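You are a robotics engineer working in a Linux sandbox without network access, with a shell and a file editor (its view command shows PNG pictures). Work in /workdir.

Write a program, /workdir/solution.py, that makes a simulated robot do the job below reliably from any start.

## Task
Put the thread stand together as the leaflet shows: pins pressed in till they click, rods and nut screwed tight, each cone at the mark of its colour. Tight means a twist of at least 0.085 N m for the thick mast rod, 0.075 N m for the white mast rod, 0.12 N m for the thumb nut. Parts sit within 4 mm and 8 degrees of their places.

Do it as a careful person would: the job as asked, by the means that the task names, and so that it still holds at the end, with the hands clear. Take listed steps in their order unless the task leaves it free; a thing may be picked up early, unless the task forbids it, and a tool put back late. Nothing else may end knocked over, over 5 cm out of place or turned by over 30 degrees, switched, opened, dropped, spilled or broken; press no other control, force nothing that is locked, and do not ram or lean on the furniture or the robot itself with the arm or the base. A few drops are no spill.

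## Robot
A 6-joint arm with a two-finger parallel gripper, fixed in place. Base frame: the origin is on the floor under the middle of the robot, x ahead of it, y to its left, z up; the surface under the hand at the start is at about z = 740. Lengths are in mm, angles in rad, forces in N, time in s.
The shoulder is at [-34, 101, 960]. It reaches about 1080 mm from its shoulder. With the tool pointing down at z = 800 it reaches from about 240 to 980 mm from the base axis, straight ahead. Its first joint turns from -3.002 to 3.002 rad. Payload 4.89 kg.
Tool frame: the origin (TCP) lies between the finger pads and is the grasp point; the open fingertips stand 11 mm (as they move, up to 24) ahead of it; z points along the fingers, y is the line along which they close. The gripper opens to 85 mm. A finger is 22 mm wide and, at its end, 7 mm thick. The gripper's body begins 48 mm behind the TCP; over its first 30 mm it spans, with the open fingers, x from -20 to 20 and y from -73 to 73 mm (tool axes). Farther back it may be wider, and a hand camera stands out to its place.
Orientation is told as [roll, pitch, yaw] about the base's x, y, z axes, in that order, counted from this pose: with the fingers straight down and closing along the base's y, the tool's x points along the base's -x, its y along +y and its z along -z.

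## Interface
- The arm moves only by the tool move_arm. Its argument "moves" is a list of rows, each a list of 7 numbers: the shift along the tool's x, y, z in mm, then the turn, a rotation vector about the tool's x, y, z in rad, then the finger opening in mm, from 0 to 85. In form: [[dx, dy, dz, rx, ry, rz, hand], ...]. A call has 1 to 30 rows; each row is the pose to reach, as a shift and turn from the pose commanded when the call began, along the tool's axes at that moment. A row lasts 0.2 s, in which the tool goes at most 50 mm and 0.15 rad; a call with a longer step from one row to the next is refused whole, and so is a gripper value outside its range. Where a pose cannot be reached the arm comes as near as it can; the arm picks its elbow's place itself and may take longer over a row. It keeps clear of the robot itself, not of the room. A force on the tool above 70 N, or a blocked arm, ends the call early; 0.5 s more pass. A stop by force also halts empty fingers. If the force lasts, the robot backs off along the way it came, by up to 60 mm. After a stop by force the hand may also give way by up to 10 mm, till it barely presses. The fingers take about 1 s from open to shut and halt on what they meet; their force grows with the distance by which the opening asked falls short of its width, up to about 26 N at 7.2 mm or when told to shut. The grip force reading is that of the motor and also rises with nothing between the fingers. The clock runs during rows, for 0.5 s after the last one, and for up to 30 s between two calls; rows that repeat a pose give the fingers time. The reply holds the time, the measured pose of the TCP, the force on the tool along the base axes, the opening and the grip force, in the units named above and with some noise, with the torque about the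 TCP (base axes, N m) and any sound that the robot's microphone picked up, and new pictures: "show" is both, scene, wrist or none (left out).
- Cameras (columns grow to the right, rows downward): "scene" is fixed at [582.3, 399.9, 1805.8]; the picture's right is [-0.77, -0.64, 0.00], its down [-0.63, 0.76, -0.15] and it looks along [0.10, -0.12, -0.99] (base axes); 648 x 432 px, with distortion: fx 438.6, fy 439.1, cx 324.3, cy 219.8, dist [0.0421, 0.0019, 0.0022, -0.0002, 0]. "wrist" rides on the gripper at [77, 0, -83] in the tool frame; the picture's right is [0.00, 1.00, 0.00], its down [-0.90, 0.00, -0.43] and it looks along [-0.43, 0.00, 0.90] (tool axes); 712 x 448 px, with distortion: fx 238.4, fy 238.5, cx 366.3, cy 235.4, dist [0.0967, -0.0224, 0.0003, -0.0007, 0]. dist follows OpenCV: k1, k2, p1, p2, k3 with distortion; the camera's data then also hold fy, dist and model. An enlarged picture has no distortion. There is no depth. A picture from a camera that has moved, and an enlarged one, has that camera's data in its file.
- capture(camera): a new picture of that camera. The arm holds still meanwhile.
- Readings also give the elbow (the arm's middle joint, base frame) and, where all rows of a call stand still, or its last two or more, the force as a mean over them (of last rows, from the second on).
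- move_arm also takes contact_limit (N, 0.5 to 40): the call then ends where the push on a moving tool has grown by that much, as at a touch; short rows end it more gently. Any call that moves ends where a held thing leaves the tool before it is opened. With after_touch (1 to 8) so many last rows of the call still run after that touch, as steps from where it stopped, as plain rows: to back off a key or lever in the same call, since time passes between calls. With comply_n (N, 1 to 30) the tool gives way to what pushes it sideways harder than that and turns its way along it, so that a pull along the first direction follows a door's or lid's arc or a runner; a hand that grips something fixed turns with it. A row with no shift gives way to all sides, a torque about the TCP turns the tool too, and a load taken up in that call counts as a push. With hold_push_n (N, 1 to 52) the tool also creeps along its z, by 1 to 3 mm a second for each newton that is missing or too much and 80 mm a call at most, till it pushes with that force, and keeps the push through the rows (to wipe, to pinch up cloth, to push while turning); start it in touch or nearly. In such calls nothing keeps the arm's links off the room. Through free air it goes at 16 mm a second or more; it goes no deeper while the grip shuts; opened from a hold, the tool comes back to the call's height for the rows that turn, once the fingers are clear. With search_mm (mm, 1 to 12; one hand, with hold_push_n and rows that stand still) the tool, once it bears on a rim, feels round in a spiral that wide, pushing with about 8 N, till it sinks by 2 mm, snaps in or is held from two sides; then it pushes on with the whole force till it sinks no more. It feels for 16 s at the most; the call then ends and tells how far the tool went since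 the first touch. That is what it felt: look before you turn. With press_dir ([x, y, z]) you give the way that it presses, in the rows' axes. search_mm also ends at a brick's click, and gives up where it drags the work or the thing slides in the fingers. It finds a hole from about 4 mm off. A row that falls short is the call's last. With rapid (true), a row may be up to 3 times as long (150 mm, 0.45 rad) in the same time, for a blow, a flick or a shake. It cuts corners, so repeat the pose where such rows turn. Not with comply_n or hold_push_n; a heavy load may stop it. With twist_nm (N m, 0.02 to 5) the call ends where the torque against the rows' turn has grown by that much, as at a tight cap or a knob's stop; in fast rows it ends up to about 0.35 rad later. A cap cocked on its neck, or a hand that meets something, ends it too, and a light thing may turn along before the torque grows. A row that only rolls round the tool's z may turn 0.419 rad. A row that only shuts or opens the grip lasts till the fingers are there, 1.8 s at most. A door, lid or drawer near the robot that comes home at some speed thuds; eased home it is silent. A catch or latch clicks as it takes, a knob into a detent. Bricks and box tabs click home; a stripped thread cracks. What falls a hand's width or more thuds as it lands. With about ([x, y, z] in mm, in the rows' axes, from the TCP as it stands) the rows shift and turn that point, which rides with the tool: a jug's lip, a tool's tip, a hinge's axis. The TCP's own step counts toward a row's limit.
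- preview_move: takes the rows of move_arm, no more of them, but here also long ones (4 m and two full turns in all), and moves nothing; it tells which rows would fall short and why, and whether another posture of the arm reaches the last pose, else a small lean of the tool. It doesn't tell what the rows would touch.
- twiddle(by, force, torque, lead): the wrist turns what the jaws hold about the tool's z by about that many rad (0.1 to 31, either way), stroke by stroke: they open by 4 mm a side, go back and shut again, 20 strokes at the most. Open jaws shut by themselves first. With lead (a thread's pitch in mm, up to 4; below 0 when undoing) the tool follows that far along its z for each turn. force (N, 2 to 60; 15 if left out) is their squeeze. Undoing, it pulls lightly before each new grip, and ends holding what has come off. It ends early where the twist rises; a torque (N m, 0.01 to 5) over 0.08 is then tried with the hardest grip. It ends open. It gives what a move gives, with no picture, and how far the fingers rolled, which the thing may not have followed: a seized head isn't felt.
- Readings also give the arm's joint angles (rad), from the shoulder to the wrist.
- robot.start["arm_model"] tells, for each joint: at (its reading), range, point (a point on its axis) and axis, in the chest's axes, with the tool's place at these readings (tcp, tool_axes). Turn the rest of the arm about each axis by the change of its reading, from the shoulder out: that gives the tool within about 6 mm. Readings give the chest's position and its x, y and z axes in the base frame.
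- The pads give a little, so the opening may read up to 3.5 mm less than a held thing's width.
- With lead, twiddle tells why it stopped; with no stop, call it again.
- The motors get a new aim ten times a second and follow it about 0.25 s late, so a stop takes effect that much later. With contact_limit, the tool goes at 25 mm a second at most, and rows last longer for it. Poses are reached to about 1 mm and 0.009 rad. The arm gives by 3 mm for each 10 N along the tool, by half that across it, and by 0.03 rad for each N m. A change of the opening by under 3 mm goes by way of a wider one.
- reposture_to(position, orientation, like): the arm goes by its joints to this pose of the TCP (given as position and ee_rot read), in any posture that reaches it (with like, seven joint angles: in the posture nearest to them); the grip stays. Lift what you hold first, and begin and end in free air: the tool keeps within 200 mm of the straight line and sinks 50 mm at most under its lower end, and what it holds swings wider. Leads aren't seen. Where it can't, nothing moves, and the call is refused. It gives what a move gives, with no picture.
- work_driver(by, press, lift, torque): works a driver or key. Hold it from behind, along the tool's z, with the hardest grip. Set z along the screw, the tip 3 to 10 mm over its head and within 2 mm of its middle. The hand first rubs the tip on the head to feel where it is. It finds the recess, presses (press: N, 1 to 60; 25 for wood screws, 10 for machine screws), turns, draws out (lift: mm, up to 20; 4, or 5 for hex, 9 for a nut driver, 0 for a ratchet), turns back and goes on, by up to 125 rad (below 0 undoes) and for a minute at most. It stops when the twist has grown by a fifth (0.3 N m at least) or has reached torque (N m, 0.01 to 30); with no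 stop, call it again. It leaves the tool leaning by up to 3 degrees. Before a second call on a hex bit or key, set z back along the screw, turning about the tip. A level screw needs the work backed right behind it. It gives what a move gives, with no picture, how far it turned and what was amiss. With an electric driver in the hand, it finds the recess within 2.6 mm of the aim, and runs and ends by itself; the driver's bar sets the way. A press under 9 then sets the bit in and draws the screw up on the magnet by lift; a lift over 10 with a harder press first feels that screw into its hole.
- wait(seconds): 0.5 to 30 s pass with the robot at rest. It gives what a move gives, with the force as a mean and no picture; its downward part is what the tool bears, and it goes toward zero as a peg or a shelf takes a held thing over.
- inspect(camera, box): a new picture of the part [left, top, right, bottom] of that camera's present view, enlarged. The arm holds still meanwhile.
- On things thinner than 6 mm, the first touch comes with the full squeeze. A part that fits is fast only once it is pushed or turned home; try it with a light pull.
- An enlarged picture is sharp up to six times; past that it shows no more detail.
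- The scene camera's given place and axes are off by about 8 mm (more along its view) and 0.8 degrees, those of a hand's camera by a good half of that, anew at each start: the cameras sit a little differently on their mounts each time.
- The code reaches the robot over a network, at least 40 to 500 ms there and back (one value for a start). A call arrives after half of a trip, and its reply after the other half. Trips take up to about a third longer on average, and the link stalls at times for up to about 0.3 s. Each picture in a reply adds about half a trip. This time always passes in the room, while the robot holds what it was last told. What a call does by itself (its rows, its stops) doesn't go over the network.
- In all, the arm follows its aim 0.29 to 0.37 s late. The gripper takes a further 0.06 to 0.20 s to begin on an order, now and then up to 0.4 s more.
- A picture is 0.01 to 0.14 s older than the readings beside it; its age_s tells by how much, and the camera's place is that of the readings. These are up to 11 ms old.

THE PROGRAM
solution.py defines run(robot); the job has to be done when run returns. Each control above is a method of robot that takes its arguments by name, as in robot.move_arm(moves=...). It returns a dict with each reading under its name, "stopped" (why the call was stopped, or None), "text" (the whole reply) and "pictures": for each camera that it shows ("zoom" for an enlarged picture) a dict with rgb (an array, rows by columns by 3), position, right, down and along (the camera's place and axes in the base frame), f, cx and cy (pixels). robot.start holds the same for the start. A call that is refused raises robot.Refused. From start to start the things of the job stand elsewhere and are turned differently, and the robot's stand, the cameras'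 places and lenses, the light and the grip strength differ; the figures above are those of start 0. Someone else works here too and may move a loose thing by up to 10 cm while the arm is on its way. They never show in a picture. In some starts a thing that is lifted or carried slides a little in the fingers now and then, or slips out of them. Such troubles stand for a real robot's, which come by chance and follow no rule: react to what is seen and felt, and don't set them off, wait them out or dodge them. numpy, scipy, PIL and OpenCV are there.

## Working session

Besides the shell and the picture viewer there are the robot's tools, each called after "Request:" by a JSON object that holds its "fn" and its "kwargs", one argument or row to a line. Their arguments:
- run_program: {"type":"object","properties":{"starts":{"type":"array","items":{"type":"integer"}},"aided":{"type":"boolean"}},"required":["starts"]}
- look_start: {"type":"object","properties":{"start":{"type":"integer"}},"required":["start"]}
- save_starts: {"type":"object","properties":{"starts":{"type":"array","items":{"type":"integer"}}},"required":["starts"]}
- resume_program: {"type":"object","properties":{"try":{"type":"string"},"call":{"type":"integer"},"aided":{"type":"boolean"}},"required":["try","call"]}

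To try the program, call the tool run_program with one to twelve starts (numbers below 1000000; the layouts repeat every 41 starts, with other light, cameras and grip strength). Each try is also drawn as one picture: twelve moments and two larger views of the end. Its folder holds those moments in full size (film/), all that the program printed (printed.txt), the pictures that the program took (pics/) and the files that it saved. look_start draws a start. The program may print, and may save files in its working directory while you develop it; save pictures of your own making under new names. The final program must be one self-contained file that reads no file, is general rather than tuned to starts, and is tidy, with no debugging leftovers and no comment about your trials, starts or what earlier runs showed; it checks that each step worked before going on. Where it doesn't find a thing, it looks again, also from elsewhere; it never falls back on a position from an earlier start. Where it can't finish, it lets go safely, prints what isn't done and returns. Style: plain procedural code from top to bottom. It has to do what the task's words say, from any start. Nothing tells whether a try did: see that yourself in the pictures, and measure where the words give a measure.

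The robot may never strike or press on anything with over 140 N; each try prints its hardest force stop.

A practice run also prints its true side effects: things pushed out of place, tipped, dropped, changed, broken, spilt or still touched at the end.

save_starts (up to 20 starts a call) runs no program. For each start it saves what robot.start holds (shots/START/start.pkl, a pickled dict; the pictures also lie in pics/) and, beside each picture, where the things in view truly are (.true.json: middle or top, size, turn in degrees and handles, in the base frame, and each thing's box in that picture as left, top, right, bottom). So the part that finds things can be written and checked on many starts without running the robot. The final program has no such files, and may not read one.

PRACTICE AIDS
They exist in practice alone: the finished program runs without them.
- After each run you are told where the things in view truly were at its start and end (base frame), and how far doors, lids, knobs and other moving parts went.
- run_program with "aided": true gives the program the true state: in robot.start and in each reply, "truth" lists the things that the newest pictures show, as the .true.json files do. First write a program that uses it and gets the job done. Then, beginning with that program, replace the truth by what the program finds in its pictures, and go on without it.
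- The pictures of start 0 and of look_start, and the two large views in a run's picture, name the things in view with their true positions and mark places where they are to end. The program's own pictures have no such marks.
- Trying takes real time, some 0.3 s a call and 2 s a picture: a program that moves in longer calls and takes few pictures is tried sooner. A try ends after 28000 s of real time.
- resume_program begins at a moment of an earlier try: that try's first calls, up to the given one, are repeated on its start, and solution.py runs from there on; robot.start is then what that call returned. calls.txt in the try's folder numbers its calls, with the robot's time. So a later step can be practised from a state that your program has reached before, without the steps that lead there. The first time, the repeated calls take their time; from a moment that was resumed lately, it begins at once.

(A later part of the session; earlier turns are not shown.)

```bash
cd /workdir && cat src/45_find.py src/50_clear.py src/55_look.py
```

```text
# ---------------------------------------------------------------- finding things

# Log colours against the wood's: red over green, blue over green, and the tolerance.
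TINTS = {"red": (0.92, 0.2, 0.36), "green": (-0.71, -0.2, 0.3), "blue": (-0.49, 0.85, 0.27), "wood": (0, 0, 0.1),
         "white": (-0.13, 0.2, 0.075), "steel": (-0.13, 0.32, 0.16), "black": (-0.1, 0.3, 0.22)}
SURE_MATCH, TABLE_REACH = 0.5, 620.0


def likeness(view, points, tint):
    """From 0 to 1, how much the picture shows this tint at the points."""
    if view.tones is None:
        view.tones = log_colours(cv2.GaussianBlur(view.rgb, (0, 0), 0.9))
    pixels = project(view, points)
    tones = sample(view.tones, pixels) - view.wood
    alike = np.clip(1.5 - np.linalg.norm(tones[..., :2] - TINTS[tint][:2], axis=-1) / TINTS[tint][2], 0, 1)
    light = tones[..., 2]
    shade = {"black": -0.55 - light, "white": light + 0.45, "steel": light + 1.05}.get(tint, light + 2.2)
    return (alike * np.clip(shade / 0.3, 0, 1) * in_picture(view, pixels)).astype(np.float32)


def best_spots(grid, scores, apart, count):
    peaks = np.flatnonzero((scores == ndimage.maximum_filter(scores, apart)) & (scores > 0.03))
    return grid.reshape(-1, 3)[peaks[np.argsort(-scores.ravel()[peaks])[:count]]]


def ring_kernel(bands, cell):
    """A kernel that adds up the means over rings [inner radius, outer radius, weight]."""
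    radii = np.linalg.norm(level_grid((0, 0, 0), max(band[1] for band in bands), cell), axis=-1)
    masks = [(radii >= inner) & (radii <= outer) for inner, outer, _ in bands]
    return sum(band[2] * mask / mask.sum() for band, mask in zip(bands, masks)).astype(np.float32)


def find_base(view, middle, half, table):
    """The base, found as a white disc with its three colours in their places, or None."""
    grid = level_grid([*middle[:2], table + BASE_HEIGHT], half, 3.0)
    scores = cv2.filter2D(likeness(view, grid, "white"), -1, ring_kernel([(0, 88, 1), (98, 116, -1)], 3.0))
    yaws = np.radians(np.arange(0, 360, 2.0))
    found = []
    for spot in best_spots(grid, scores, 25, 4):
        base = Thing("base", spot - BASE_HEIGHT * UP)
        rim = visible_part(in_base_frame(base, circle_outline(base.shape.rims[0], 3.0)), view, [])
        base.foot += fit_outline(view, rim, base.foot, level_freedoms(25) + [[0, 0, 12, 0, 0, 0]])[0][:3]
        marks = 0
        for colour, third in zip(COLOURS, THIRDS):
            ways = np.stack([heading(yaw + third) for yaw in yaws])
            points = point_on(base, BASE_HEIGHT) + ways[:, None] * np.array([42, 62, 82, 84, 86])[:, None]
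            marks = marks + likeness(view, points, colour).mean(axis=1) / 3
        marks = ndimage.gaussian_filter1d(marks, 1.0, mode="wrap")
        base.axes = turned(yaws[np.argmax(marks)])
        quality = fit_things(view, [base], level_freedoms(5, 0.05) + [[0, 0, 12, 0, 0, 0]])
        found.append((marks.max() + quality, base))
    score, base = max(found, key=lambda pair: pair[0], default=(0, None))
    return base if score > 0.75 else None


def spoke_yaw(view, middle):
    yaws = np.radians(np.arange(0, 120, 2.0))
    ways = np.stack([heading(yaw + third) for yaw in yaws for third in THIRDS])
    points = middle + 6 * UP + ways[:, None] * np.linspace(18, 40, 12)[:, None]
    return yaws[np.argmax(likeness(view, points, "steel").reshape(len(yaws), -1).mean(axis=1))]


def find_standing(view, kind, colour, middle, half, floor):
    """Things of a kind that may stand at this height within a square, each with its match, best first."""
    shape = SHAPES[kind]
    radius = shape.slices[:, 2].max()
    tint, height, bands = {
        "cone": (colour, 45, [(0, 22, 1), (48, 60, -0.5)]),
        "holder": ("black", 18, [(0, 13, 1), (24, 32, -0.7)]),
        "nut": ("black", 11, [(0, 11, 1), (19, 27, -0.7)]),
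        "ring": ("steel", 7, [(0, 11, 0.4), (44, 48, 1), (20, 38, -0.7), (58, 64, -0.7)]),
    }.get(kind, ("steel", shape.slices[0, 1], [(0, radius, 1), (radius + 5, radius + 12, -0.7)]))
    grid = level_grid([*middle[:2], floor + height], half, 2.0)
    scores = cv2.filter2D(likeness(view, grid, tint), -1, ring_kernel(bands, 2.0))
    found = []
    for spot in best_spots(grid, scores, 15, 14 if tint == "black" else 5):
        thing = Thing(kind, spot - height * UP, colour=colour)
        if kind == "ring":
            thing.axes = turned(spoke_yaw(view, thing.foot))
        for reach in (radius * 0.6 + 3, 3.0):
            quality = fit_things(view, [thing], level_freedoms(reach, 0.1 if kind == "ring" else 0))
        found.append((quality, thing))
    return sorted(found, key=lambda pair: -pair[0])


def rack_parts(rack):
    return [Thing(kind, rack.foot + rack.axes @ [offset, 0, RACK_FLOOR]) for offset, kind in RACK_HOLES]


def find_rack(view, middle, half, table, allowed):
    """The pin block, found by the row of steel tops that stand in it, or None."""
    cell, tops = 2.0, {}
    for kind in RACKED:
        _, height, radius, _ = SHAPES[kind].slices[0]
        grid = level_grid([*middle[:2], table + RACK_FLOOR + height], half, cell)
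        kernel = ring_kernel([(0, radius - 1, 1), (radius + 4, radius + 12, -1)], cell)
        scores = cv2.filter2D(likeness(view, grid, "steel"), -1, kernel)
        tops[kind] = cv2.dilate(np.clip(scores, 0, 0.5), np.ones((3, 3)))
    yaws = np.radians(np.arange(0, 360, 2.0))
    best, best_yaw = np.zeros(grid.shape[:2], np.float32), np.zeros(grid.shape[:2])
    for yaw in yaws:
        row = np.array([np.roll(tops[kind], np.round(-offset / cell * heading(yaw)[1::-1]).astype(int), (0, 1))
                        for offset, kind in RACK_HOLES])
        scores = row.mean(axis=0) + row.min(axis=0)
        best_yaw[scores > best] = yaw
        best = np.maximum(best, scores)
    found = []
    for spot in best_spots(grid, best, 15, 12):
        row, column = np.round((spot - grid[0, 0])[1::-1] / cell).astype(int)
        rack = Thing("rack", [*spot[:2], table], turned(best_yaw[row, column]))
        if allowed(rack.foot):
            found.append((fit_things(view, [rack, *rack_parts(rack)], level_freedoms(5, 0.03)), rack))
    quality, rack = max(found, key=lambda pair: pair[0], default=(0, None))
    return rack if quality > 0.35 else None


def polygon_sides(grid, mask, shortest):
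    """The long sides of a mask's convex hull: start, end and outward normal."""
    hull = cv2.approxPolyDP(cv2.convexHull(cv2.findNonZero(mask.astype(np.uint8))), 2.5, True)[:, 0]
    corners = grid[hull[:, 1], hull[:, 0]]
    for start, end in zip(corners, np.roll(corners, -1, axis=0)):
        if np.linalg.norm(end - start) > shortest:
            normal = heading(bearing(end - start) + np.pi / 2)
            yield start, end, normal * np.sign(normal @ (start - corners.mean(axis=0)))


def map_room(job, view):
    """Note the table's top, its bare spots, and the walls and leaflets as sets of planes."""
    grid = level_grid([*job.base.foot[:2], job.table], 750, 4.0)
    wood = ndimage.binary_opening(likeness(view, grid, "wood") > 0.5, iterations=2)
    patches = ndimage.label(wood)[0]
    wood = patches == np.argmax(np.bincount(patches[wood]))
    inland = ndimage.distance_transform_edt(ndimage.binary_closing(wood, iterations=1)) * 4.0
    job.bare_spots = grid[::4, ::4][inland[::4, ::4] > 45]
    job.barriers, job.table_sides = [], []
    for start, end, normal in polygon_sides(grid, wood, 60):
        beyond = np.linspace(start, end, 20) + 45 * normal
        seen = in_picture(view, project(view, beyond), 6)
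        if seen.mean() > 0.5 and likeness(view, beyond[seen], "white").mean() < 0.3:
            job.table_sides.append([*normal, -normal @ start])
            if np.linalg.norm(end - start) > 250 and normal @ (start - SHOULDER) > 350:
                job.barriers.append(np.array([[*-normal, normal @ start + WALL_GAP]]))
    paper = (likeness(view, grid, "white") > 0.5) & (np.linalg.norm(grid - job.base.foot, axis=-1) > 110)
    sheets, count = ndimage.label(ndimage.binary_opening(ndimage.binary_fill_holes(
        ndimage.binary_closing(paper, iterations=2)), iterations=3))
    for sheet in (sheets == label for label in range(1, count + 1)):
        sides = [(np.linalg.norm(end - start) * normal @ heading(bearing(job.base.foot - (start + end) / 2)),
                  start, end, normal) for start, end, normal in polygon_sides(grid, sheet, 60)
                 if likeness(view, np.linspace(start, end, 20) + 20 * normal, "wood").mean() > 0.5]
        if sheet.sum() > 400 and sides:
            _, start, end, normal = max(sides, key=lambda side: side[0])
            along, face = heading(bearing(end - start)), 0.81 * normal + 0.59 * UP
            front = grid[sheet & ((grid - start) @ normal > -25)] @ along
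            if all(np.dot(side[:3], start + end) / 2 + side[3] < -40 for side in job.table_sides):
                job.barriers.append(np.array([
                    [*face, -face @ start - 4], [*along, -front.max() - 4], [*-along, front.min() - 4],
                    [*normal, -normal @ start], [*UP, -job.table - LEAFLET_HEIGHT]]))


def barrier_gaps(barriers, points):
    """How far the points are from the nearest wall or leaflet, at the least."""
    return np.min([np.full(points.shape[:-1], 1e3)] + [(points @ planes[:, :3].T + planes[:, 3]).max(axis=-1)
                                                       for planes in barriers], axis=0)


def on_table(job, point):
    return (all(np.dot(side[:3], point) + side[3] < 5 for side in job.table_sides)
            and barrier_gaps(job.barriers, np.array([*point[:2], job.table + 1])) > 5)


def overlaps(thing, others):
    return any(gaps_to(other, point_on(thing, thing.shape.height / 2), other.shape.bulk) < 3 for other in others)


def known_things(job, *but):
    return [thing for thing in job.things if thing.place != "unseen" and thing not in but]


def behind_arm(view, pose, points):
    """Which of the points the arm hides from the scene camera."""
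    balls = arm_balls(pose, hand_balls(85))
    sight = (points - view.centre) / np.linalg.norm(points - view.centre, axis=1)[:, None]
    return (np.linalg.norm(np.cross(sight[:, None], balls[:, :3] - view.centre), axis=2) - balls[:, 3]).min(axis=1) < 15


def spot_rack(job, view):
    rack = find_rack(view, job.base.foot, TABLE_REACH, job.table,
                     lambda foot: on_table(job, foot) and np.linalg.norm(foot - job.base.foot) > 105)
    for seen in [rack, *rack_parts(rack)] if rack else []:
        note_sighting(job, seen)


def note_sighting(job, seen):
    for thing in job.things:
        if thing.name == seen.name and thing.place == "unseen":
            thing.foot, thing.first_foot, thing.axes, thing.place = seen.foot, seen.foot, seen.axes, "loose"
            return


def likely_parts(job, view, middle, half):
    """What a picture of a square of the table may show of the parts whose place is not known, best first."""
    wanted = dict.fromkeys((thing.kind, thing.colour) for thing in job.things
                           if thing.place == "unseen" and thing.kind != "rack")
    found = [pair for kind, colour in wanted
             for pair in find_standing(view, kind, colour, middle, half, job.table + RACK_FLOOR * (kind in RACKED))]
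    for quality, seen in sorted(found, key=lambda pair: -pair[0]):
        if (quality > 0.35 and on_table(job, seen.foot) and not overlaps(seen, known_things(job))
                and any(thing.name == seen.name and thing.place == "unseen" for thing in job.things)):
            yield seen


def spot_from_above(job, view):
    for seen in likely_parts(job, view, job.base.foot, TABLE_REACH):
        if not behind_arm(view, view.arm_pose, seen.foot[None])[0]:
            note_sighting(job, seen)


# ---------------------------------------------------------------- keeping clear

ROOMY, TIGHT, OVER_PARTS = 14.0, 3.0, 104.0
ROOM_TO_SLIDE = 8.0


def moving_balls(job):
    """The balls of the hand and of what it holds, in tool axes."""
    if not job.held:
        return hand_balls(max(job.opening, job.width))
    hull = hull_of(Thing(job.held.kind, job.grip_foot, job.grip_axes), job.held.shape.bulk)
    return np.vstack([hand_balls(job.grip_width), np.column_stack([hull, np.zeros(len(hull))])])


def path_gaps(job, path, balls, things):
    """The least gaps to the table, the barriers and each thing along a path, or None if it is out of reach."""
    poses = [path[-1]]
    for start, end in zip(path, path[1:]):
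        count = int(max(np.linalg.norm((end - start)[:3]) / 18, np.linalg.norm((end - start)[3:]) / 0.12)) + 1
        poses += list(np.linspace(start, end, count, endpoint=False))
    if any(arm_links(pose) is None for pose in poses):
        return None
    placed = np.vstack([arm_balls(pose, balls) for pose in poses])
    points, radii = placed[:, :3], placed[:, 3]
    gaps = [(points[:, 2] - radii).min() - job.table, (barrier_gaps(job.barriers, points) - radii).min()]
    for thing in things:
        near = np.linalg.norm(points - thing.foot, axis=1) - radii < 170
        gaps.append((gaps_to(thing, points[near], thing.shape.bulk) - radii[near]).min(initial=1e3))
    return np.array(gaps)


def roomiest(job, options, balls, things, spare=0.0):
    """Of pairs of a cost and a path, the path that costs least once narrow gaps are counted in, or None.
    It keeps the spare room from the loose parts."""
    least = [0.5, TIGHT] + [0.5 if thing in (job.base, job.rack) else TIGHT + spare * (thing.place == "loose")
                            for thing in things]
    best, best_cost = None, np.inf
    for cost, path in sorted(options, key=lambda option: option[0]):
        gaps = path_gaps(job, path, balls, things) if cost < best_cost else None
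        if gaps is not None and (gaps > least).all():
            cost += np.linalg.norm(np.maximum(ROOMY - gaps[1:], 0))
            if cost < best_cost:
                best, best_cost = path, cost
    return best


def relocated(pose, point):
    """The pose at another point, with the last joint turned no differently."""
    return np.array([*point, pose[3] + natural_yaw(point) - natural_yaw(pose), pose[4]])


def within_reach(pose):
    """The pose, drawn toward the middle of the arm's range as far as that takes."""
    middle = [*(SHOULDER + 550 * heading(bearing(pose[:3] - SHOULDER)))[:2], pose[2]]
    trials = (relocated(pose, point) for point in np.linspace(pose[:3], middle, 80))
    return next((trial for trial in trials if arm_links(trial) is not None), pose)


def lifted(pose, balls, height):
    """The pose, raised till nothing that moves with the hand is lower than the height."""
    lowest = (pose[2] + balls[:, :3] @ tool_axes(pose)[2] - balls[:, 3]).min()
    return within_reach(shifted(pose, max(0.0, height - lowest) * UP))


def go(job, *waypoints, **options):
    stop = move(job, *waypoints, **options)
    if stop:
        raise Trouble("the hand met something on its way" if "force" in stop else f"the arm stopped: {stop}")


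def is_at(job, pose):
    return np.abs((pose - job.pose) * [1, 1, 1, 100, 100]).max() <= 1.0


def go_gently(job, pose):
    """A slow move that ends at a touch, for wherever the hand is down among the things.
    A load that comes off feels like a touch too, so only a touch that bars the way ends it for good."""
    halts = 0
    while not is_at(job, pose):
        start = job.tcp
        if move(job, pose, step=5.0, contact_limit=6):
            halts += 1 if np.linalg.norm(job.tcp - start) < 3 else 0.4
        if halts >= 3:
            raise Trouble("the hand met something on its way")


def travel(job, goal):
    """Rise till the hand passes over the parts, cross over by a clear way and come down at the goal."""
    balls, things = moving_balls(job), known_things(job, job.held)
    ends = [path_gaps(job, [pose], balls, things) for pose in (within_reach(job.pose), goal)]
    if ends[0] is None or ends[1] is None or ends[1][:2].min() < 0:
        raise Trouble("the place is out of reach")
    spare = ROOM_TO_SLIDE if job.held else 0.0
    needed = np.minimum(np.minimum(*ends) - 1.5, ROOMY + spare)
    ways = product((0, 25, 50, 85, 125, 180), (0, 0.15, 0.4, 1), (520, 780))
    for extra, share, radius in sorted(ways, key=lambda way: way[0] + 150 * way[1] + 0.2 * way[2]):
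        hub = SHOULDER + radius * heading(bearing(job.base.foot - SHOULDER))
        tops = [lifted(pose, balls, job.table + OVER_PARTS + spare + extra) for pose in (job.pose, goal)]
        vias = [relocated(top, top[:3] + share * (hub - top[:3]) * [1, 1, 0]) for top in tops]
        gaps = path_gaps(job, [within_reach(job.pose), tops[0], *vias, tops[1], goal], balls, things)
        if gaps is not None and (gaps >= needed).all():
            go_gently(job, tops[0])
            for waypoint in (*vias, tops[1]):
                if not is_at(job, waypoint):
                    go(job, waypoint, step=35.0 if job.held else 45.0)
            return go_gently(job, goal)
    raise Trouble("there is no clear way for the arm")


def parking_pose(job):
    """Where the arm, drawn in and high, hides least of the table from the scene camera."""
    view = make_view(job.robot.start["pictures"]["scene"])
    middle = unproject(view, view.middle, TABLE_HEIGHT)[0]
    spots = level_grid(middle, 450, 45).reshape(-1, 3)
    weights = np.exp(-np.sum((spots - middle) ** 2, axis=1) / 300.0 ** 2)
    poses = [drawn_in_pose(job, bearing(middle - SHOULDER) + angle) for angle in np.arange(-1.8, 1.81, 0.2)]
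    return min((pose for pose in poses if pose is not None),
               key=lambda pose: weights[behind_arm(view, pose, spots)].sum() + 0.1 * abs(pose[3] - job.pose[3]))


def drawn_in_pose(job, angle, farthest=500):
    """The hand high up and as near to the shoulder as the robot's post allows at this bearing, or None."""
    points = [[*(SHOULDER + radius * heading(angle))[:2], job.table + 300] for radius in np.arange(430, farthest, 10)]
    poses = [hand_pose(point, natural_yaw(point)) for point in points]
    return next((pose for pose in poses if arm_links(pose) is not None), None)


def swing_to(job, point):
    """Draw the arm in and swing it round toward a point."""
    farthest = max(500, np.hypot(*(job.tcp - SHOULDER)[:2]))
    angles = np.linspace(bearing(job.tcp - SHOULDER), bearing(point[:3] - SHOULDER), 60)
    poses = [drawn_in_pose(job, angle, farthest) for angle in angles]
    go(job, *(pose for pose in poses if pose is not None))


def draw_back(job):
    """Take the hand up and in, from wherever it is among the things."""
    travel(job, drawn_in_pose(job, np.clip(bearing(job.base.foot - SHOULDER), -1.4, 1.9)))


# ---------------------------------------------------------------- looking

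def corners_of(thing, spare=8.0):
    radius = thing.shape.bulk[:, 2].max() + spare
    return [thing.foot + thing.axes @ [x, y, z] for x in (-radius, radius) for y in (-radius, radius)
            for z in (0, thing.shape.height)]


def confirm(job, view, things, *passes, farthest=np.inf):
    """Correct the things' pose by the picture, if it clearly shows them about there."""
    trials = [copy(thing) for thing in things]
    for freedoms in passes:
        quality = fit_things(view, trials, freedoms, known_things(job, *things))
    if quality < SURE_MATCH or np.linalg.norm(trials[0].foot - things[0].foot) > farthest:
        return False
    for thing, trial in zip(things, trials):
        thing.foot, thing.axes = trial.foot, trial.axes
    return True


def loose_freedoms(thing, reach):
    return level_freedoms(reach, 0.15 if thing.kind == "ring" or abs(thing.axes[2, 2]) < 0.9 else 0.0)


def in_plain_view(job, view, thing):
    line = np.array([[*point_on(thing, share * thing.shape.height), 0, 0, 1] for share in (0.35, 0.7, 1.0)])
    return (len(visible_part(line, view, known_things(job, thing))) == 3
            and behind_hand(view, outline_of(thing, view)[:, :3]).mean() < 0.2)


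def shows_close_up(job, thing):
    """Whether an enlarged picture shows a loose part about where it is thought to be; corrects its place."""
    view = take_hand_picture(job, corners_of(thing))
    return confirm(job, view, [thing], loose_freedoms(thing, 9), loose_freedoms(thing, 2))


def refresh(job):
    """Check the loose parts near the hand in a new picture, and search it for those that are missing."""
    view = take_hand_picture(job)
    for thing in job.things:
        if (thing.place == "loose" and thing.kind != "rack" and np.hypot(*(thing.foot - job.tcp)[:2]) < 170
                and in_plain_view(job, view, thing)
                and not confirm(job, view, [thing], loose_freedoms(thing, 6), farthest=3.0)
                and not shows_close_up(job, thing)):
            thing.place = "unseen"
    for seen in likely_parts(job, view, job.tcp, 240):
        if in_plain_view(job, view, seen) and shows_close_up(job, seen):
            note_sighting(job, seen)


def pinpoint(job, thing):
    if thing.place == "unseen" or not shows_close_up(job, thing):
        thing.place = "unseen"
        raise Trouble(f"the {thing.name} is not where it was seen")


def stand_things(job):
    return [thing for thing in job.things if thing.place in ("seated", "done")]


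def locate_stand(job):
    """Measure where the base stands, with all that is on it."""
    stand, freedoms = stand_things(job), level_freedoms(6, 0.06)
    if confirm(job, take_hand_picture(job, corners_of(job.base, 0), 0), stand, freedoms, freedoms[::-1], freedoms):
        return
    seen = find_base(take_hand_picture(job), job.base.foot, 220, job.table)
    if seen is None:
        raise Trouble("the base does not show in the picture")
    turn, pivot = seen.axes @ job.base.axes.T, job.base.foot
    for thing in stand:
        thing.foot, thing.axes = turn @ (thing.foot - pivot) + [*seen.foot[:2], job.table], turn @ thing.axes
    if np.linalg.norm(job.base.foot - pivot) + 60 * abs(bearing(turn[:, 0])) > 4:
        raise Trouble("the base has been moved")


def look_over_stand(job):
    travel(job, within_reach(hand_pose(job.base.foot + 270 * UP, natural_yaw(job.base.foot))))
    locate_stand(job)


def fit_held(view, thing, slide):
    """The held part as it fits the picture after about such a slide, and how well; changes count against it."""
    tcp, axes, _ = view.hand
    along, across = thing.axes[:, 2], axes[:, 1]
    ahead = np.cross(along, across)
    height = (tcp + PAD_LEAD * axes[:, 2] - thing.foot) @ along
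    pivot, trial = point_on(thing, height), copy(thing)
    trial.foot = thing.foot - (slide or 0) * along
    if slide is None:
        shift, lean, further = shift_by(3.5 * ahead), turn_by(0.07 * across), [shift_by(0.5 * across)]
    else:
        shift, lean = shift_by(3 * along), turn_by(0.2 * across)
        further = [shift_by(0.5 * across), shift_by(0.3 * ahead)]
    passes = [[shift, lean, *further], [shift_by(across), shift, lean]]
    if thing.kind == "ring":
        passes.append([turn_by(0.3 * along), shift_by(ahead), shift_by(0.5 * across)])
    for freedoms in passes:
        quality = fit_things(view, [trial], freedoms, (), pivot, spacing=1.0, sides=False)
    moved = np.abs((point_on(trial, height) - pivot) @ np.column_stack([along, ahead]))
    change = moved @ [0.003, 0.02] + 0.6 * abs(trial.axes[:, 2] @ ahead) + 0.05 * (slide is not None)
    return quality - change, trial


def measure_grip(job, slides=range(-15, 30, 5)):
    """Correct where the held part sits in the fingers. Returns whether the picture shows it."""
    view = take_hand_picture(job, corners_of(job.held))
    quality, seen = max((fit_held(view, job.held, slide) for slide in (None, *slides)), key=lambda fit: fit[0])
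    if quality > 0.3:
        job.held.foot, job.held.axes = seen.foot, seen.axes
        note_grip(job)
    return quality > 0.3


def view_from_above(job):
    swing_to(job, job.parking)
    return take_scene_mosaic(job)


def calibrate_hand_camera(job):
    """Look at the base from several sides; that gives the camera's place on the hand, and the base's."""
    views = []
    for ahead, aside, height, yaw, tilt in ((0, 0, 190, 0, 0), (20, 0, 140, -1.9, 0), (-70, -30, 140, 0, 0.35),
                                            (0, 40, 140, 1.9, 0), (70, 0, 150, 0, -0.35), (25, 0, 70, 1.5, 0),
                                            (25, 0, 70, -1.5, 0)):
        yaw += natural_yaw(job.base.foot)
        travel(job, within_reach(hand_pose(job.base.foot + turned(yaw) @ [ahead, aside, height], yaw, tilt)))
        if not views:
            whole = take_hand_picture(job)
            whole.wood = job.hand_wood = wood_colour(whole.rgb)
            seen = find_base(whole, job.base.foot, 220, job.table)
            if seen is None:
                raise Trouble("the hand camera does not show the base")
            job.base.foot, job.base.axes = seen.foot, seen.axes
        views.append(take_hand_picture(job, corners_of(job.base, 0), 0))
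    mount, miss = solve_mount(views, job.base)
    if miss > 0.5:
        raise Trouble("the hand camera's views of the base do not agree")
    job.mount, job.table = mount, job.base.foot[2]


def get_bearings(job):
    """Find the base, the walls and the parts, and line both cameras up with the arm."""
    view = job.first_view = view_from_above(job)
    seen = find_base(view, unproject(view, view.middle, job.table)[0], SCENE_REACH, job.table)
    if seen is None:
        raise Trouble("the scene camera does not show the base")
    job.base.foot, job.base.axes, job.base.place = seen.foot.copy(), seen.axes, "done"
    map_room(job, view)
    swing_to(job, seen.foot)
    calibrate_hand_camera(job)
    error = job.base.foot - seen.foot
    job.scene_mount[:3] += error @ view.axes
    view.centre = view.centre + error
    map_room(job, view)
    spot_rack(job, view)
    spot_from_above(job, view)
```

```bash
cd /workdir && cat src/57_lost.py src/60_pick.py
```

```text
# ---------------------------------------------------------------- searching for a lost part

def lying_lean(kind):
    return np.pi / 2 + {"cone": 0.075, "holder": 0.145}.get(kind, 0.0)


def postures(kind):
    """The axes with which a part may come to rest."""
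    yaws = np.arange(48) * np.pi / 24
    if kind == "ring":
        leans = [np.eye(3), *(leaning(yaw, lean) for yaw in yaws[::6] for lean in (0.22, 0.45))]
        return [axes @ turned(yaw) for axes in leans for yaw in yaws[:16:2]]
    upended = [leaning(0, np.pi)] if kind in ("cone", "holder", "nut") else []
    return [np.eye(3), *upended, *(leaning(yaw, lying_lean(kind)) for yaw in yaws)]


def set_on(thing, point):
    """Shift a thing till its middle is over the point and its lowest point as high."""
    thing.foot = thing.foot + point - [*middle_of(thing)[:2], height_span(thing)[0]]
    return thing


def is_free_for(thing, shifts, others):
    """After which shifts a part is not sunk in another thing.
    A pin or a stud may pass through a hollow part, and a pin or a rod may stand in a hole."""
    solid = thing.kind in RACKED
    shares = np.linspace(0.35 if thing.axes[2, 2] > 0.9 else 0.05, 0.95, 7) if solid else [0.5]
    points = shifts[..., None, :] + [point_on(thing, share * thing.shape.height) for share in shares]
    return np.all([gaps_to(other, points, other.shape.slices).min(axis=-1)
                   > (3 if other.kind == thing.kind else 1 if solid else -4.5) for other in others], axis=0)


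def joint_scores(views, thing, others, motions, blur):
    """How well a thing would fit all the pictures after each motion; what is hidden counts as a poor fit."""
    scores, middle = 0.0, middle_of(thing)
    for view in views:
        outline = visible_part(outline_of(thing, view), view, [thing])
        shown = visible_part(outline, view, others) if others else outline
        if len(shown) > 5:
            pixels = max(0.8, 0.5 * np.round(blur * view.focal[0] / np.linalg.norm(middle - view.centre) / 0.5))
            scores += edge_scores(view, shown, middle, motions, pixels) * min(1, 0.3 + len(shown) / len(outline))
    return scores / len(views) + np.zeros(len(motions))


def fit_freely(views, thing, others):
    """Move a thing freely till it fits all the pictures. Returns the share of its edges then found."""
    dice = np.random.default_rng(0)
    arms = np.array([1, 1, 1, *[max(thing.shape.height / 2, thing.shape.bulk[:, 2].max())] * 3])
    for size in np.geomspace(4.0, 0.25, 14):
        motions = dice.normal(size=(500, 6)) * np.linspace(0, 1.2, 500)[:, None] * size / arms
        scores = joint_scores(views, thing, others, motions, 0.4 * size)
        displace(thing, middle_of(thing), motions[np.argsort(scores)[-4:]].mean(axis=0))
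    freedoms = level_freedoms(1.0) + lean_freedoms(0.01)
    return np.mean([fit_things(view, [copy(thing)], freedoms, others) for view in views])


def best_posture(views, thing, others, places):
    """The part as it best fits the pictures, resting in any way near one of the places, and how well."""
    shifts = level_grid((0, 0, 0), 27, 1.5).reshape(-1, 3)
    guesses = []
    for place in places:
        for axes in postures(thing.kind):
            guess = set_on(Thing(thing.kind, place, axes, thing.colour), place)
            scores = joint_scores(views, guess, (), np.hstack([shifts, 0 * shifts]), 1.2)
            scores *= is_free_for(guess, shifts, others)
            guess.foot = guess.foot + shifts[np.argmax(scores)]
            guesses.append((scores.max(), guess))
    guesses = [guess for _, guess in sorted(guesses, key=lambda pair: -pair[0])]
    unlike = [guess for rank, guess in enumerate(guesses[:60]) if not any(
        np.linalg.norm(middle_of(guess) - middle_of(better)) < 6 and np.trace(guess.axes.T @ better.axes) > 2.9
        for better in guesses[:rank])]
    fits = [(fit_freely(views, guess, others) * is_free_for(guess, np.zeros(3), others), guess) for guess in unlike[:8]]
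    return max(fits, key=lambda fit: fit[0])


def views_from_round_about(job, points, height):
    """Enlarged pictures of the points from three sides, with the hand at least so high."""
    point, views = np.array([*np.mean(points, axis=0)[:2], height]), []
    for side in sorted((-2.1, 0.0, 2.1), reverse=bool(job.pose[3] > natural_yaw(point))):
        yaw = natural_yaw(point) + side
        shifts = product((0, -45, 45, 90), (0, -50, 50, -100, 100), (0, 60))
        options = [(0.1 * np.linalg.norm(shift),
                    [within_reach(hand_pose(point + turned(yaw) @ shift - 30 * heading(yaw), yaw))])
                   for shift in shifts]
        path = roomiest(job, options, moving_balls(job), known_things(job))
        if path is not None:
            travel(job, path[0])
            views.append(take_hand_picture(job, points, 0))
    return views


def is_credible(job, views, thing, quality):
    """Whether a part fits the pictures' edges, has room where it is and shows its colour.
    A standing pin or rod mirrors the table, so a very good fit has to do for it."""
    tint = thing.colour or ("black" if thing.kind in ("holder", "nut") else "steel")
    inside = (hull_of(thing, thing.shape.slices) + middle_of(thing)) / 2
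    mirrors = thing.kind in RACKED and abs(thing.axes[2, 2]) > 0.9 and quality > 0.75
    return (height_span(thing)[0] > job.table - 5 and is_free_for(thing, np.zeros(3), known_things(job))
            and (mirrors or thing.kind == "ring" or max(likeness(view, inside, tint).mean() for view in views) > 0.45))


def examine(job, thing, spot, slope):
    """Look for a part along a line that rises from a spot on the table. Returns whether it is there."""
    others, places = known_things(job), {0: spot}
    for other in others:
        for piece in other.shape.slices:
            rise = point_on(other, piece[1])[2] - spot[2]
            if rise > 8 and gaps_to(other, spot + rise * slope, [piece]) < 35:
                places[round(rise / 8)] = spot + rise * slope
    size = max(thing.shape.height, 2 * thing.shape.bulk[:, 2].max())
    points = [place + (30 + size / 2) * heading(angle) + rise * UP
              for place in places.values() for angle in np.arange(8) * np.pi / 4 for rise in (0, size / 3)]
    views = views_from_round_about(job, points, max(job.table + 150, 8 * max(places) + job.table + size + 40))
    if len(views) < 2:
        return False
    quality, seen = best_posture(views, thing, others, places.values())
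    if quality < 0.5 or not is_credible(job, views, seen, quality):
        return False
    views = views_from_round_about(job, corners_of(seen), max(job.table + 130, height_span(seen)[1] + 45))
    quality = fit_freely(views, seen, others) if len(views) >= 2 else 0.0
    if quality < 0.58 or not is_credible(job, views, seen, quality):
        return False
    thing.foot, thing.axes, thing.place = seen.foot, seen.axes, "loose"
    return True


def new_spots(job, view):
    """Where the scene shows edges that were not there at first and that no known thing explains.
    The spots are on the table, those with the strongest edges first."""
    now, first = (np.sqrt(edge_map(each, 1.0)[..., ::2].sum(axis=-1)) for each in (view, job.first_view))
    known = np.zeros(now.shape, np.uint8)
    for thing in known_things(job, job.base, job.rack):
        cv2.fillConvexPoly(known, cv2.convexHull(np.int32(project(view, hull_of(thing, thing.shape.slices)))), 1)
        for pixel in np.int32(project(view, outline_of(thing, view)[:, :3])):
            cv2.circle(known, pixel.tolist(), 1, 1, -1)
    for part in rack_parts(job.rack):
        cv2.fillConvexPoly(known, cv2.convexHull(np.int32(project(view, hull_of(part, [[14, 15, 7, 7]])))), 1)
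    fresh = np.clip(now - 2 - 1.5 * ndimage.maximum_filter(first, 5), 0, 6) * ~ndimage.maximum_filter(known > 0, 11)
    spots = []
    for rows, columns in ndimage.find_objects(ndimage.label(ndimage.maximum_filter(fresh > 0, 19))[0]):
        spot = unproject(view, [(columns.start + columns.stop) / 2, (rows.start + rows.stop) / 2], job.table)[0]
        if on_table(job, spot) and not behind_arm(view, view.arm_pose, spot[None])[0]:
            spots.append((fresh[rows, columns].sum(), spot))
    return [spot for strength, spot in sorted(spots, key=lambda pair: -pair[0]) if strength > 60]


def places_to_look(job, thing, seat):
    """Lines along which a lost part may be, each a spot on the table and a slope, the likeliest first."""
    last, seat, first = (np.array([*point[:2], job.table]) for point in (middle_of(thing), seat, thing.first_foot))
    draw_back(job)
    view = view_from_above(job)
    swing_to(job, job.base.foot)
    lines = [(spot, (view.centre - spot) / (view.centre - spot)[2]) for spot in new_spots(job, view)]
    yield from [*lines[:2], (last, UP), (seat, UP), (first, UP), *lines[2:6]]
    yield from [(np.array([*seen.foot[:2], job.table]), UP)
                for seen in likely_parts(job, view, job.base.foot, TABLE_REACH) if seen.name == thing.name][:2]
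    for spot in (last, *(job.base.foot + 260 * heading(angle) for angle in np.arange(6) * np.pi / 3)):
        pose = within_reach(hand_pose([*spot[:2], job.table + 260], natural_yaw(spot)))
        if on_table(job, spot) and roomiest(job, [(0, [pose])], moving_balls(job), known_things(job)):
            travel(job, pose)
            yield from [(np.array([*seen.foot[:2], job.table]), UP)
                        for seen in likely_parts(job, take_hand_picture(job), spot, 240) if seen.name == thing.name][:1]


def search(job, thing, seat):
    set_fingers(job, 85)
    if not any(examine(job, thing, *line) for line in places_to_look(job, thing, seat)):
        raise Trouble(f"the {thing.name} is nowhere to be seen")


# ---------------------------------------------------------------- picking up and setting down

# Height of the point between the pads, the part's width there, and the opening to come down with.
GRIPS = {"pin": (51, 8, 26), "thick rod": (55, 18, 38), "white rod": (49, 16, 36), "holder": (16, 31, 52),
         "cone": (56, 43.5, 68), "ring": (14, 25.5, 35), "nut": (15, 26.5, 46)}
PAD_LEAD = 12.0
ARM_GIVE = np.array([0.15, 0.15, 0.3])
YAWS = np.radians(np.arange(-160, 161, 10))
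TILTS = np.arange(-7, 8) * 0.15


def lean_ahead(thing, yaw):
    """How far a thing leans toward a heading."""
    return np.arctan2(thing.axes[:, 2] @ heading(yaw), thing.axes[2, 2])


def tips_below(width, tilt):
    """How far the fingers' lowest corners are below the point between the pads."""
    return (fingertip_lead(width) - PAD_LEAD) * np.cos(tilt) + 11 * abs(np.sin(tilt))


def grasp_pose(job, thing, yaw, tilt, down=0.0, floor=0.0):
    """The pose that grips a part so far down from its usual place, with the fingers clear of a floor."""
    height, width, _ = GRIPS[thing.kind]
    point = point_on(thing, max(height - down, 2 + tips_below(width, tilt + lean_ahead(thing, yaw))))
    if thing.kind == "ring":
        point = point + 6.5 * np.sign(np.cos(3 * (yaw - bearing(thing.axes[:, 0])))) * heading(yaw)
    point[2] = max(point[2], max(job.table + floor, height_span(thing)[0]) + 1.2 + tips_below(width, tilt))
    return hand_pose(point - PAD_LEAD * tool_axes([0, 0, 0, yaw, tilt])[:, 2], yaw, tilt)


def grasp_cost(thing, yaw, tilt, down, floor):
    """It counts most how the hand has to tilt to stand the part up, or to lay down one that is upside down."""
    lean, askew = lean_ahead(thing, yaw), abs(thing.axes[:, 2] @ heading(yaw + np.pi / 2))
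    later = tilt + (lean if abs(lean) < 2.4 else -np.copysign(np.pi / 2, tilt))
    spoke_in_view = thing.kind == "ring" and np.cos(3 * (yaw - bearing(thing.axes[:, 0]))) < 0
    failures = sum(np.hypot(wrap(yaw - tried[0]), tilt - tried[1]) < 0.35 for tried in thing.tried_grasps)
    return (12 * abs(later) + 8 * (later > 0.61) + 20 * (not -1.13 < later < 0.83) + 60 * max(askew - 0.05, 0)
            + 3 * spoke_in_view + 15 * failures + 0.8 * abs(wrap(yaw - natural_yaw(thing.foot))) + 0.3 * down
            + 0.1 * floor)


def choose_grasp(job, thing, *ignored):
    """The arguments for the grasp of a part that is as upright and as clear as can be, or None.
    After each grasp that failed, the hand asks for more room."""
    balls, axis = hand_balls(GRIPS[thing.kind][2]), thing.axes[:, 2]
    yaws, ways = natural_yaw(thing.foot) + YAWS, [(0, 0)]
    if thing.kind == "ring":
        yaws = bearing(thing.axes[:, 0]) + np.arange(6) * np.pi / 3
    elif abs(axis[2]) < 0.95:
        yaws = bearing(axis) + np.add.outer([0, np.pi], [0, -0.2, 0.2]).ravel()
        ways = [(down, floor) for down in (0, 15, 30) for floor in (0, BASE_HEIGHT)
                if down < GRIPS[thing.kind][0] - 10 and job.table + floor + 3 < middle_of(thing)[2]]
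    over = max(job.table + OVER_PARTS, height_span(thing)[1] + 16)
    options, grasps = [], {}
    for grasp in [(yaw, tilt, *way) for yaw in yaws for tilt in TILTS for way in ways]:
        pose = grasp_pose(job, thing, *grasp)
        if arm_links(pose) is not None:
            options.append((grasp_cost(thing, *grasp), [lifted(pose, balls, over), pose]))
            grasps[tuple(pose)] = grasp
    path = roomiest(job, options, balls, known_things(job, thing, *ignored), 7.0 * len(thing.tried_grasps))
    return path and grasps[tuple(path[1])]


def grasp_or_make_room(job, thing):
    """The grasp for a part. Where there is none, a loose part that is in the way is set aside."""
    grasp = choose_grasp(job, thing)
    if grasp:
        return grasp
    near = sorted((other for other in known_things(job, thing, job.rack) if other.place == "loose"),
                  key=lambda other: np.linalg.norm(middle_of(other) - middle_of(thing)))[:3]
    for blockers in [*combinations(near, 1), *combinations(near, 2)]:
        for other in blockers if choose_grasp(job, thing, *blockers) else ():
            if choose_grasp(job, other):
                pick_up(job, other)
                put_on_table(job)
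                raise Trouble(f"the {other.name} was in the way")
    thing.place, thing.tried_grasps = "unseen", []
    raise Trouble(f"there is no room to grip the {thing.name}")


def straddle(job, thing, pose):
    """Come down till the open fingers are round the part."""
    over = lifted(pose, moving_balls(job), height_span(thing)[1] + 8)
    if move(job, over, pose, step=5.0, contact_limit=4) and job.tcp[2] > pose[2] + 3:
        raise Trouble(f"the fingers met something on their way to the {thing.name}")


def pick_up(job, thing):
    _, width, opening = GRIPS[thing.kind]
    set_fingers(job, opening)
    balls, grasp = moving_balls(job), grasp_or_make_room(job, thing)
    for turn in range(4):
        look = lifted(grasp_pose(job, thing, grasp[0], max(grasp[1], -0.3)), balls,
                      max(job.table + OVER_PARTS, height_span(thing)[1] + 16))
        if turn and np.abs((look - job.pose) * [1, 1, 1, 30, 100]).max() < 12:
            break
        travel(job, look)
        refresh(job)
        pinpoint(job, thing)
        grasp = grasp_or_make_room(job, thing)
    thing.tried_grasps.append(grasp)
    near = lifted(grasp_pose(job, thing, *grasp), balls, height_span(thing)[1] + 16)
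    if grasp[1] < -0.31:
        travel(job, near)
    elif near[2] < job.pose[2] - 20:
        go_gently(job, near)
        pinpoint(job, thing)
    yaw = grasp[0] + (wrap(bearing(thing.axes[:, 0]) - grasp[0], np.pi / 3) if thing.kind == "ring" else 0)
    straddle(job, thing, grasp_pose(job, thing, yaw, *grasp[1:]))
    set_fingers(job, 0)
    if abs(job.width - width) > (4 if thing.axes[2, 2] > 0.95 else width / 4 + 1):
        set_fingers(job, opening)
        rise_from(job, thing)
        thing.place = "unseen"
        raise Trouble(f"the fingers did not shut on the {thing.name}")
    job.held, job.grip_width, thing.place, thing.tried_grasps = thing, job.width, "held", []
    note_grip(job)
    try:
        go_gently(job, within_reach(shifted(job.pose, 25 * UP)))
    except Trouble:
        if job.held:
            give_way(job)
            let_go(job, "unseen")
        raise


def holding_pose(job, foot, yaw, lean=0.0):
    """The hand's pose that has the held part on this foot, upright or leaning toward the heading."""
    axis = job.grip_axes[:, 2]
    tilt = wrap(np.arctan2(-axis[0], -axis[2]) - lean)
    return np.array([*(foot - tool_axes([0, 0, 0, yaw, tilt]) @ job.grip_foot), yaw, tilt])


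def give_way(job, directions=(1, 1, 1)):
    """Take the load off the held part by yielding to the force on it."""
    shift = mean_force(job) * ARM_GIVE * directions
    if np.linalg.norm(shift) > 0.3:
        go(job, shifted(job.pose, shift), step=1.0)


def rise_from(job, thing):
    go_gently(job, lifted(job.pose, moving_balls(job), height_span(thing)[1] + 20))


def let_go(job, place):
    """Open the fingers just clear of the part and rise till they are above it."""
    thing, job.held = job.held, None
    thing.place = place
    set_fingers(job, job.grip_width + (9 if thing.kind == "ring" else 14))
    rise_from(job, thing)


def resting_pose(job, spot, yaw, lean):
    """The hand's pose that has the held part, with this lean, resting on a spot."""
    return holding_pose(job, set_on(Thing(job.held.kind, spot, leaning(yaw, lean)), spot).foot, yaw, lean)


def can_be_stood_up(job, thing, others):
    """Whether there is room for the slanting grip by which a lying part is stood up."""
    pose = grasp_pose(job, thing, bearing(thing.axes[:, 2]), TILTS[0])
    gaps = path_gaps(job, [shifted(pose, 100 * UP), pose], hand_balls(GRIPS[thing.kind][2]), others)
    return gaps is not None and gaps[1:].min() > ROOMY


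def put_on_table(job):
    """Stand the held part on a bare spot, or else lay it there sideways on, so that it can be gripped anew."""
    thing, others, balls = job.held, known_things(job, job.held), moving_balls(job)
    spots = [spot for spot in job.bare_spots if 400 < np.hypot(*(spot - SHOULDER)[:2]) < 800
             and barrier_gaps(job.barriers, spot) > 110
             and all(gaps_to(other, spot + 5 * UP, other.shape.bulk) > 80 for other in others)]
    spots = sorted(spots, key=lambda spot: np.linalg.norm(spot - thing.foot))[:200:8]
    for lean in (0.0, lying_lean(thing.kind), -lying_lean(thing.kind)):
        options = []
        for rank, spot, turn in [(rank, spot, turn) for rank, spot in enumerate(spots) for turn in YAWS[::3]]:
            pose = resting_pose(job, spot + 5 * UP, natural_yaw(spot) + turn, lean)
            laid = set_on(Thing(thing.kind, spot, leaning(pose[3], lean)), spot)
            if abs(pose[4]) < 1.15 and (not lean or can_be_stood_up(job, laid, others)):
                options.append((rank + abs(turn), [lifted(pose, balls, job.table + OVER_PARTS), pose]))
        path = roomiest(job, options, balls, others)
        if path is not None:
            break
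    else:
        raise Trouble(f"there is no room to put the {thing.name} down")
    spot = path[1][:3] + tool_axes(path[1]) @ (job.grip_foot + job.grip_axes[:, 2] * thing.shape.height / 2)
    travel(job, path[0])
    measure_grip(job)
    go_gently(job, resting_pose(job, np.array([*spot[:2], job.table + 20]), job.pose[3], lean))
    move(job, shifted(job.pose, -40 * UP), step=1.5, contact_limit=2.5)
    give_way(job)
    set_on(thing, np.array([*middle_of(thing)[:2], job.table]))
    let_go(job, "loose")


def far_parts(job):
    """The parts that the arm could not get at any more once the stand has grown."""
    later, top = copy(job), job.base.foot + (BASE_HEIGHT + ROOMY) * UP
    later.things = [Thing("thick rod", top),
                    *(Thing("cone", top + job.base.axes @ (SOCKET_RADIUS * heading(angle))) for angle in THIRDS)]
    return [thing for thing in known_things(job, job.base, job.rack) if not choose_grasp(later, thing)]


def bring_nearer(job, thing):
    if job.held:
        put_on_table(job)
    if thing.place == "unseen":
        search(job, thing, job.base.foot)
    if thing in far_parts(job):
        pick_up(job, thing)
        put_on_table(job)
```

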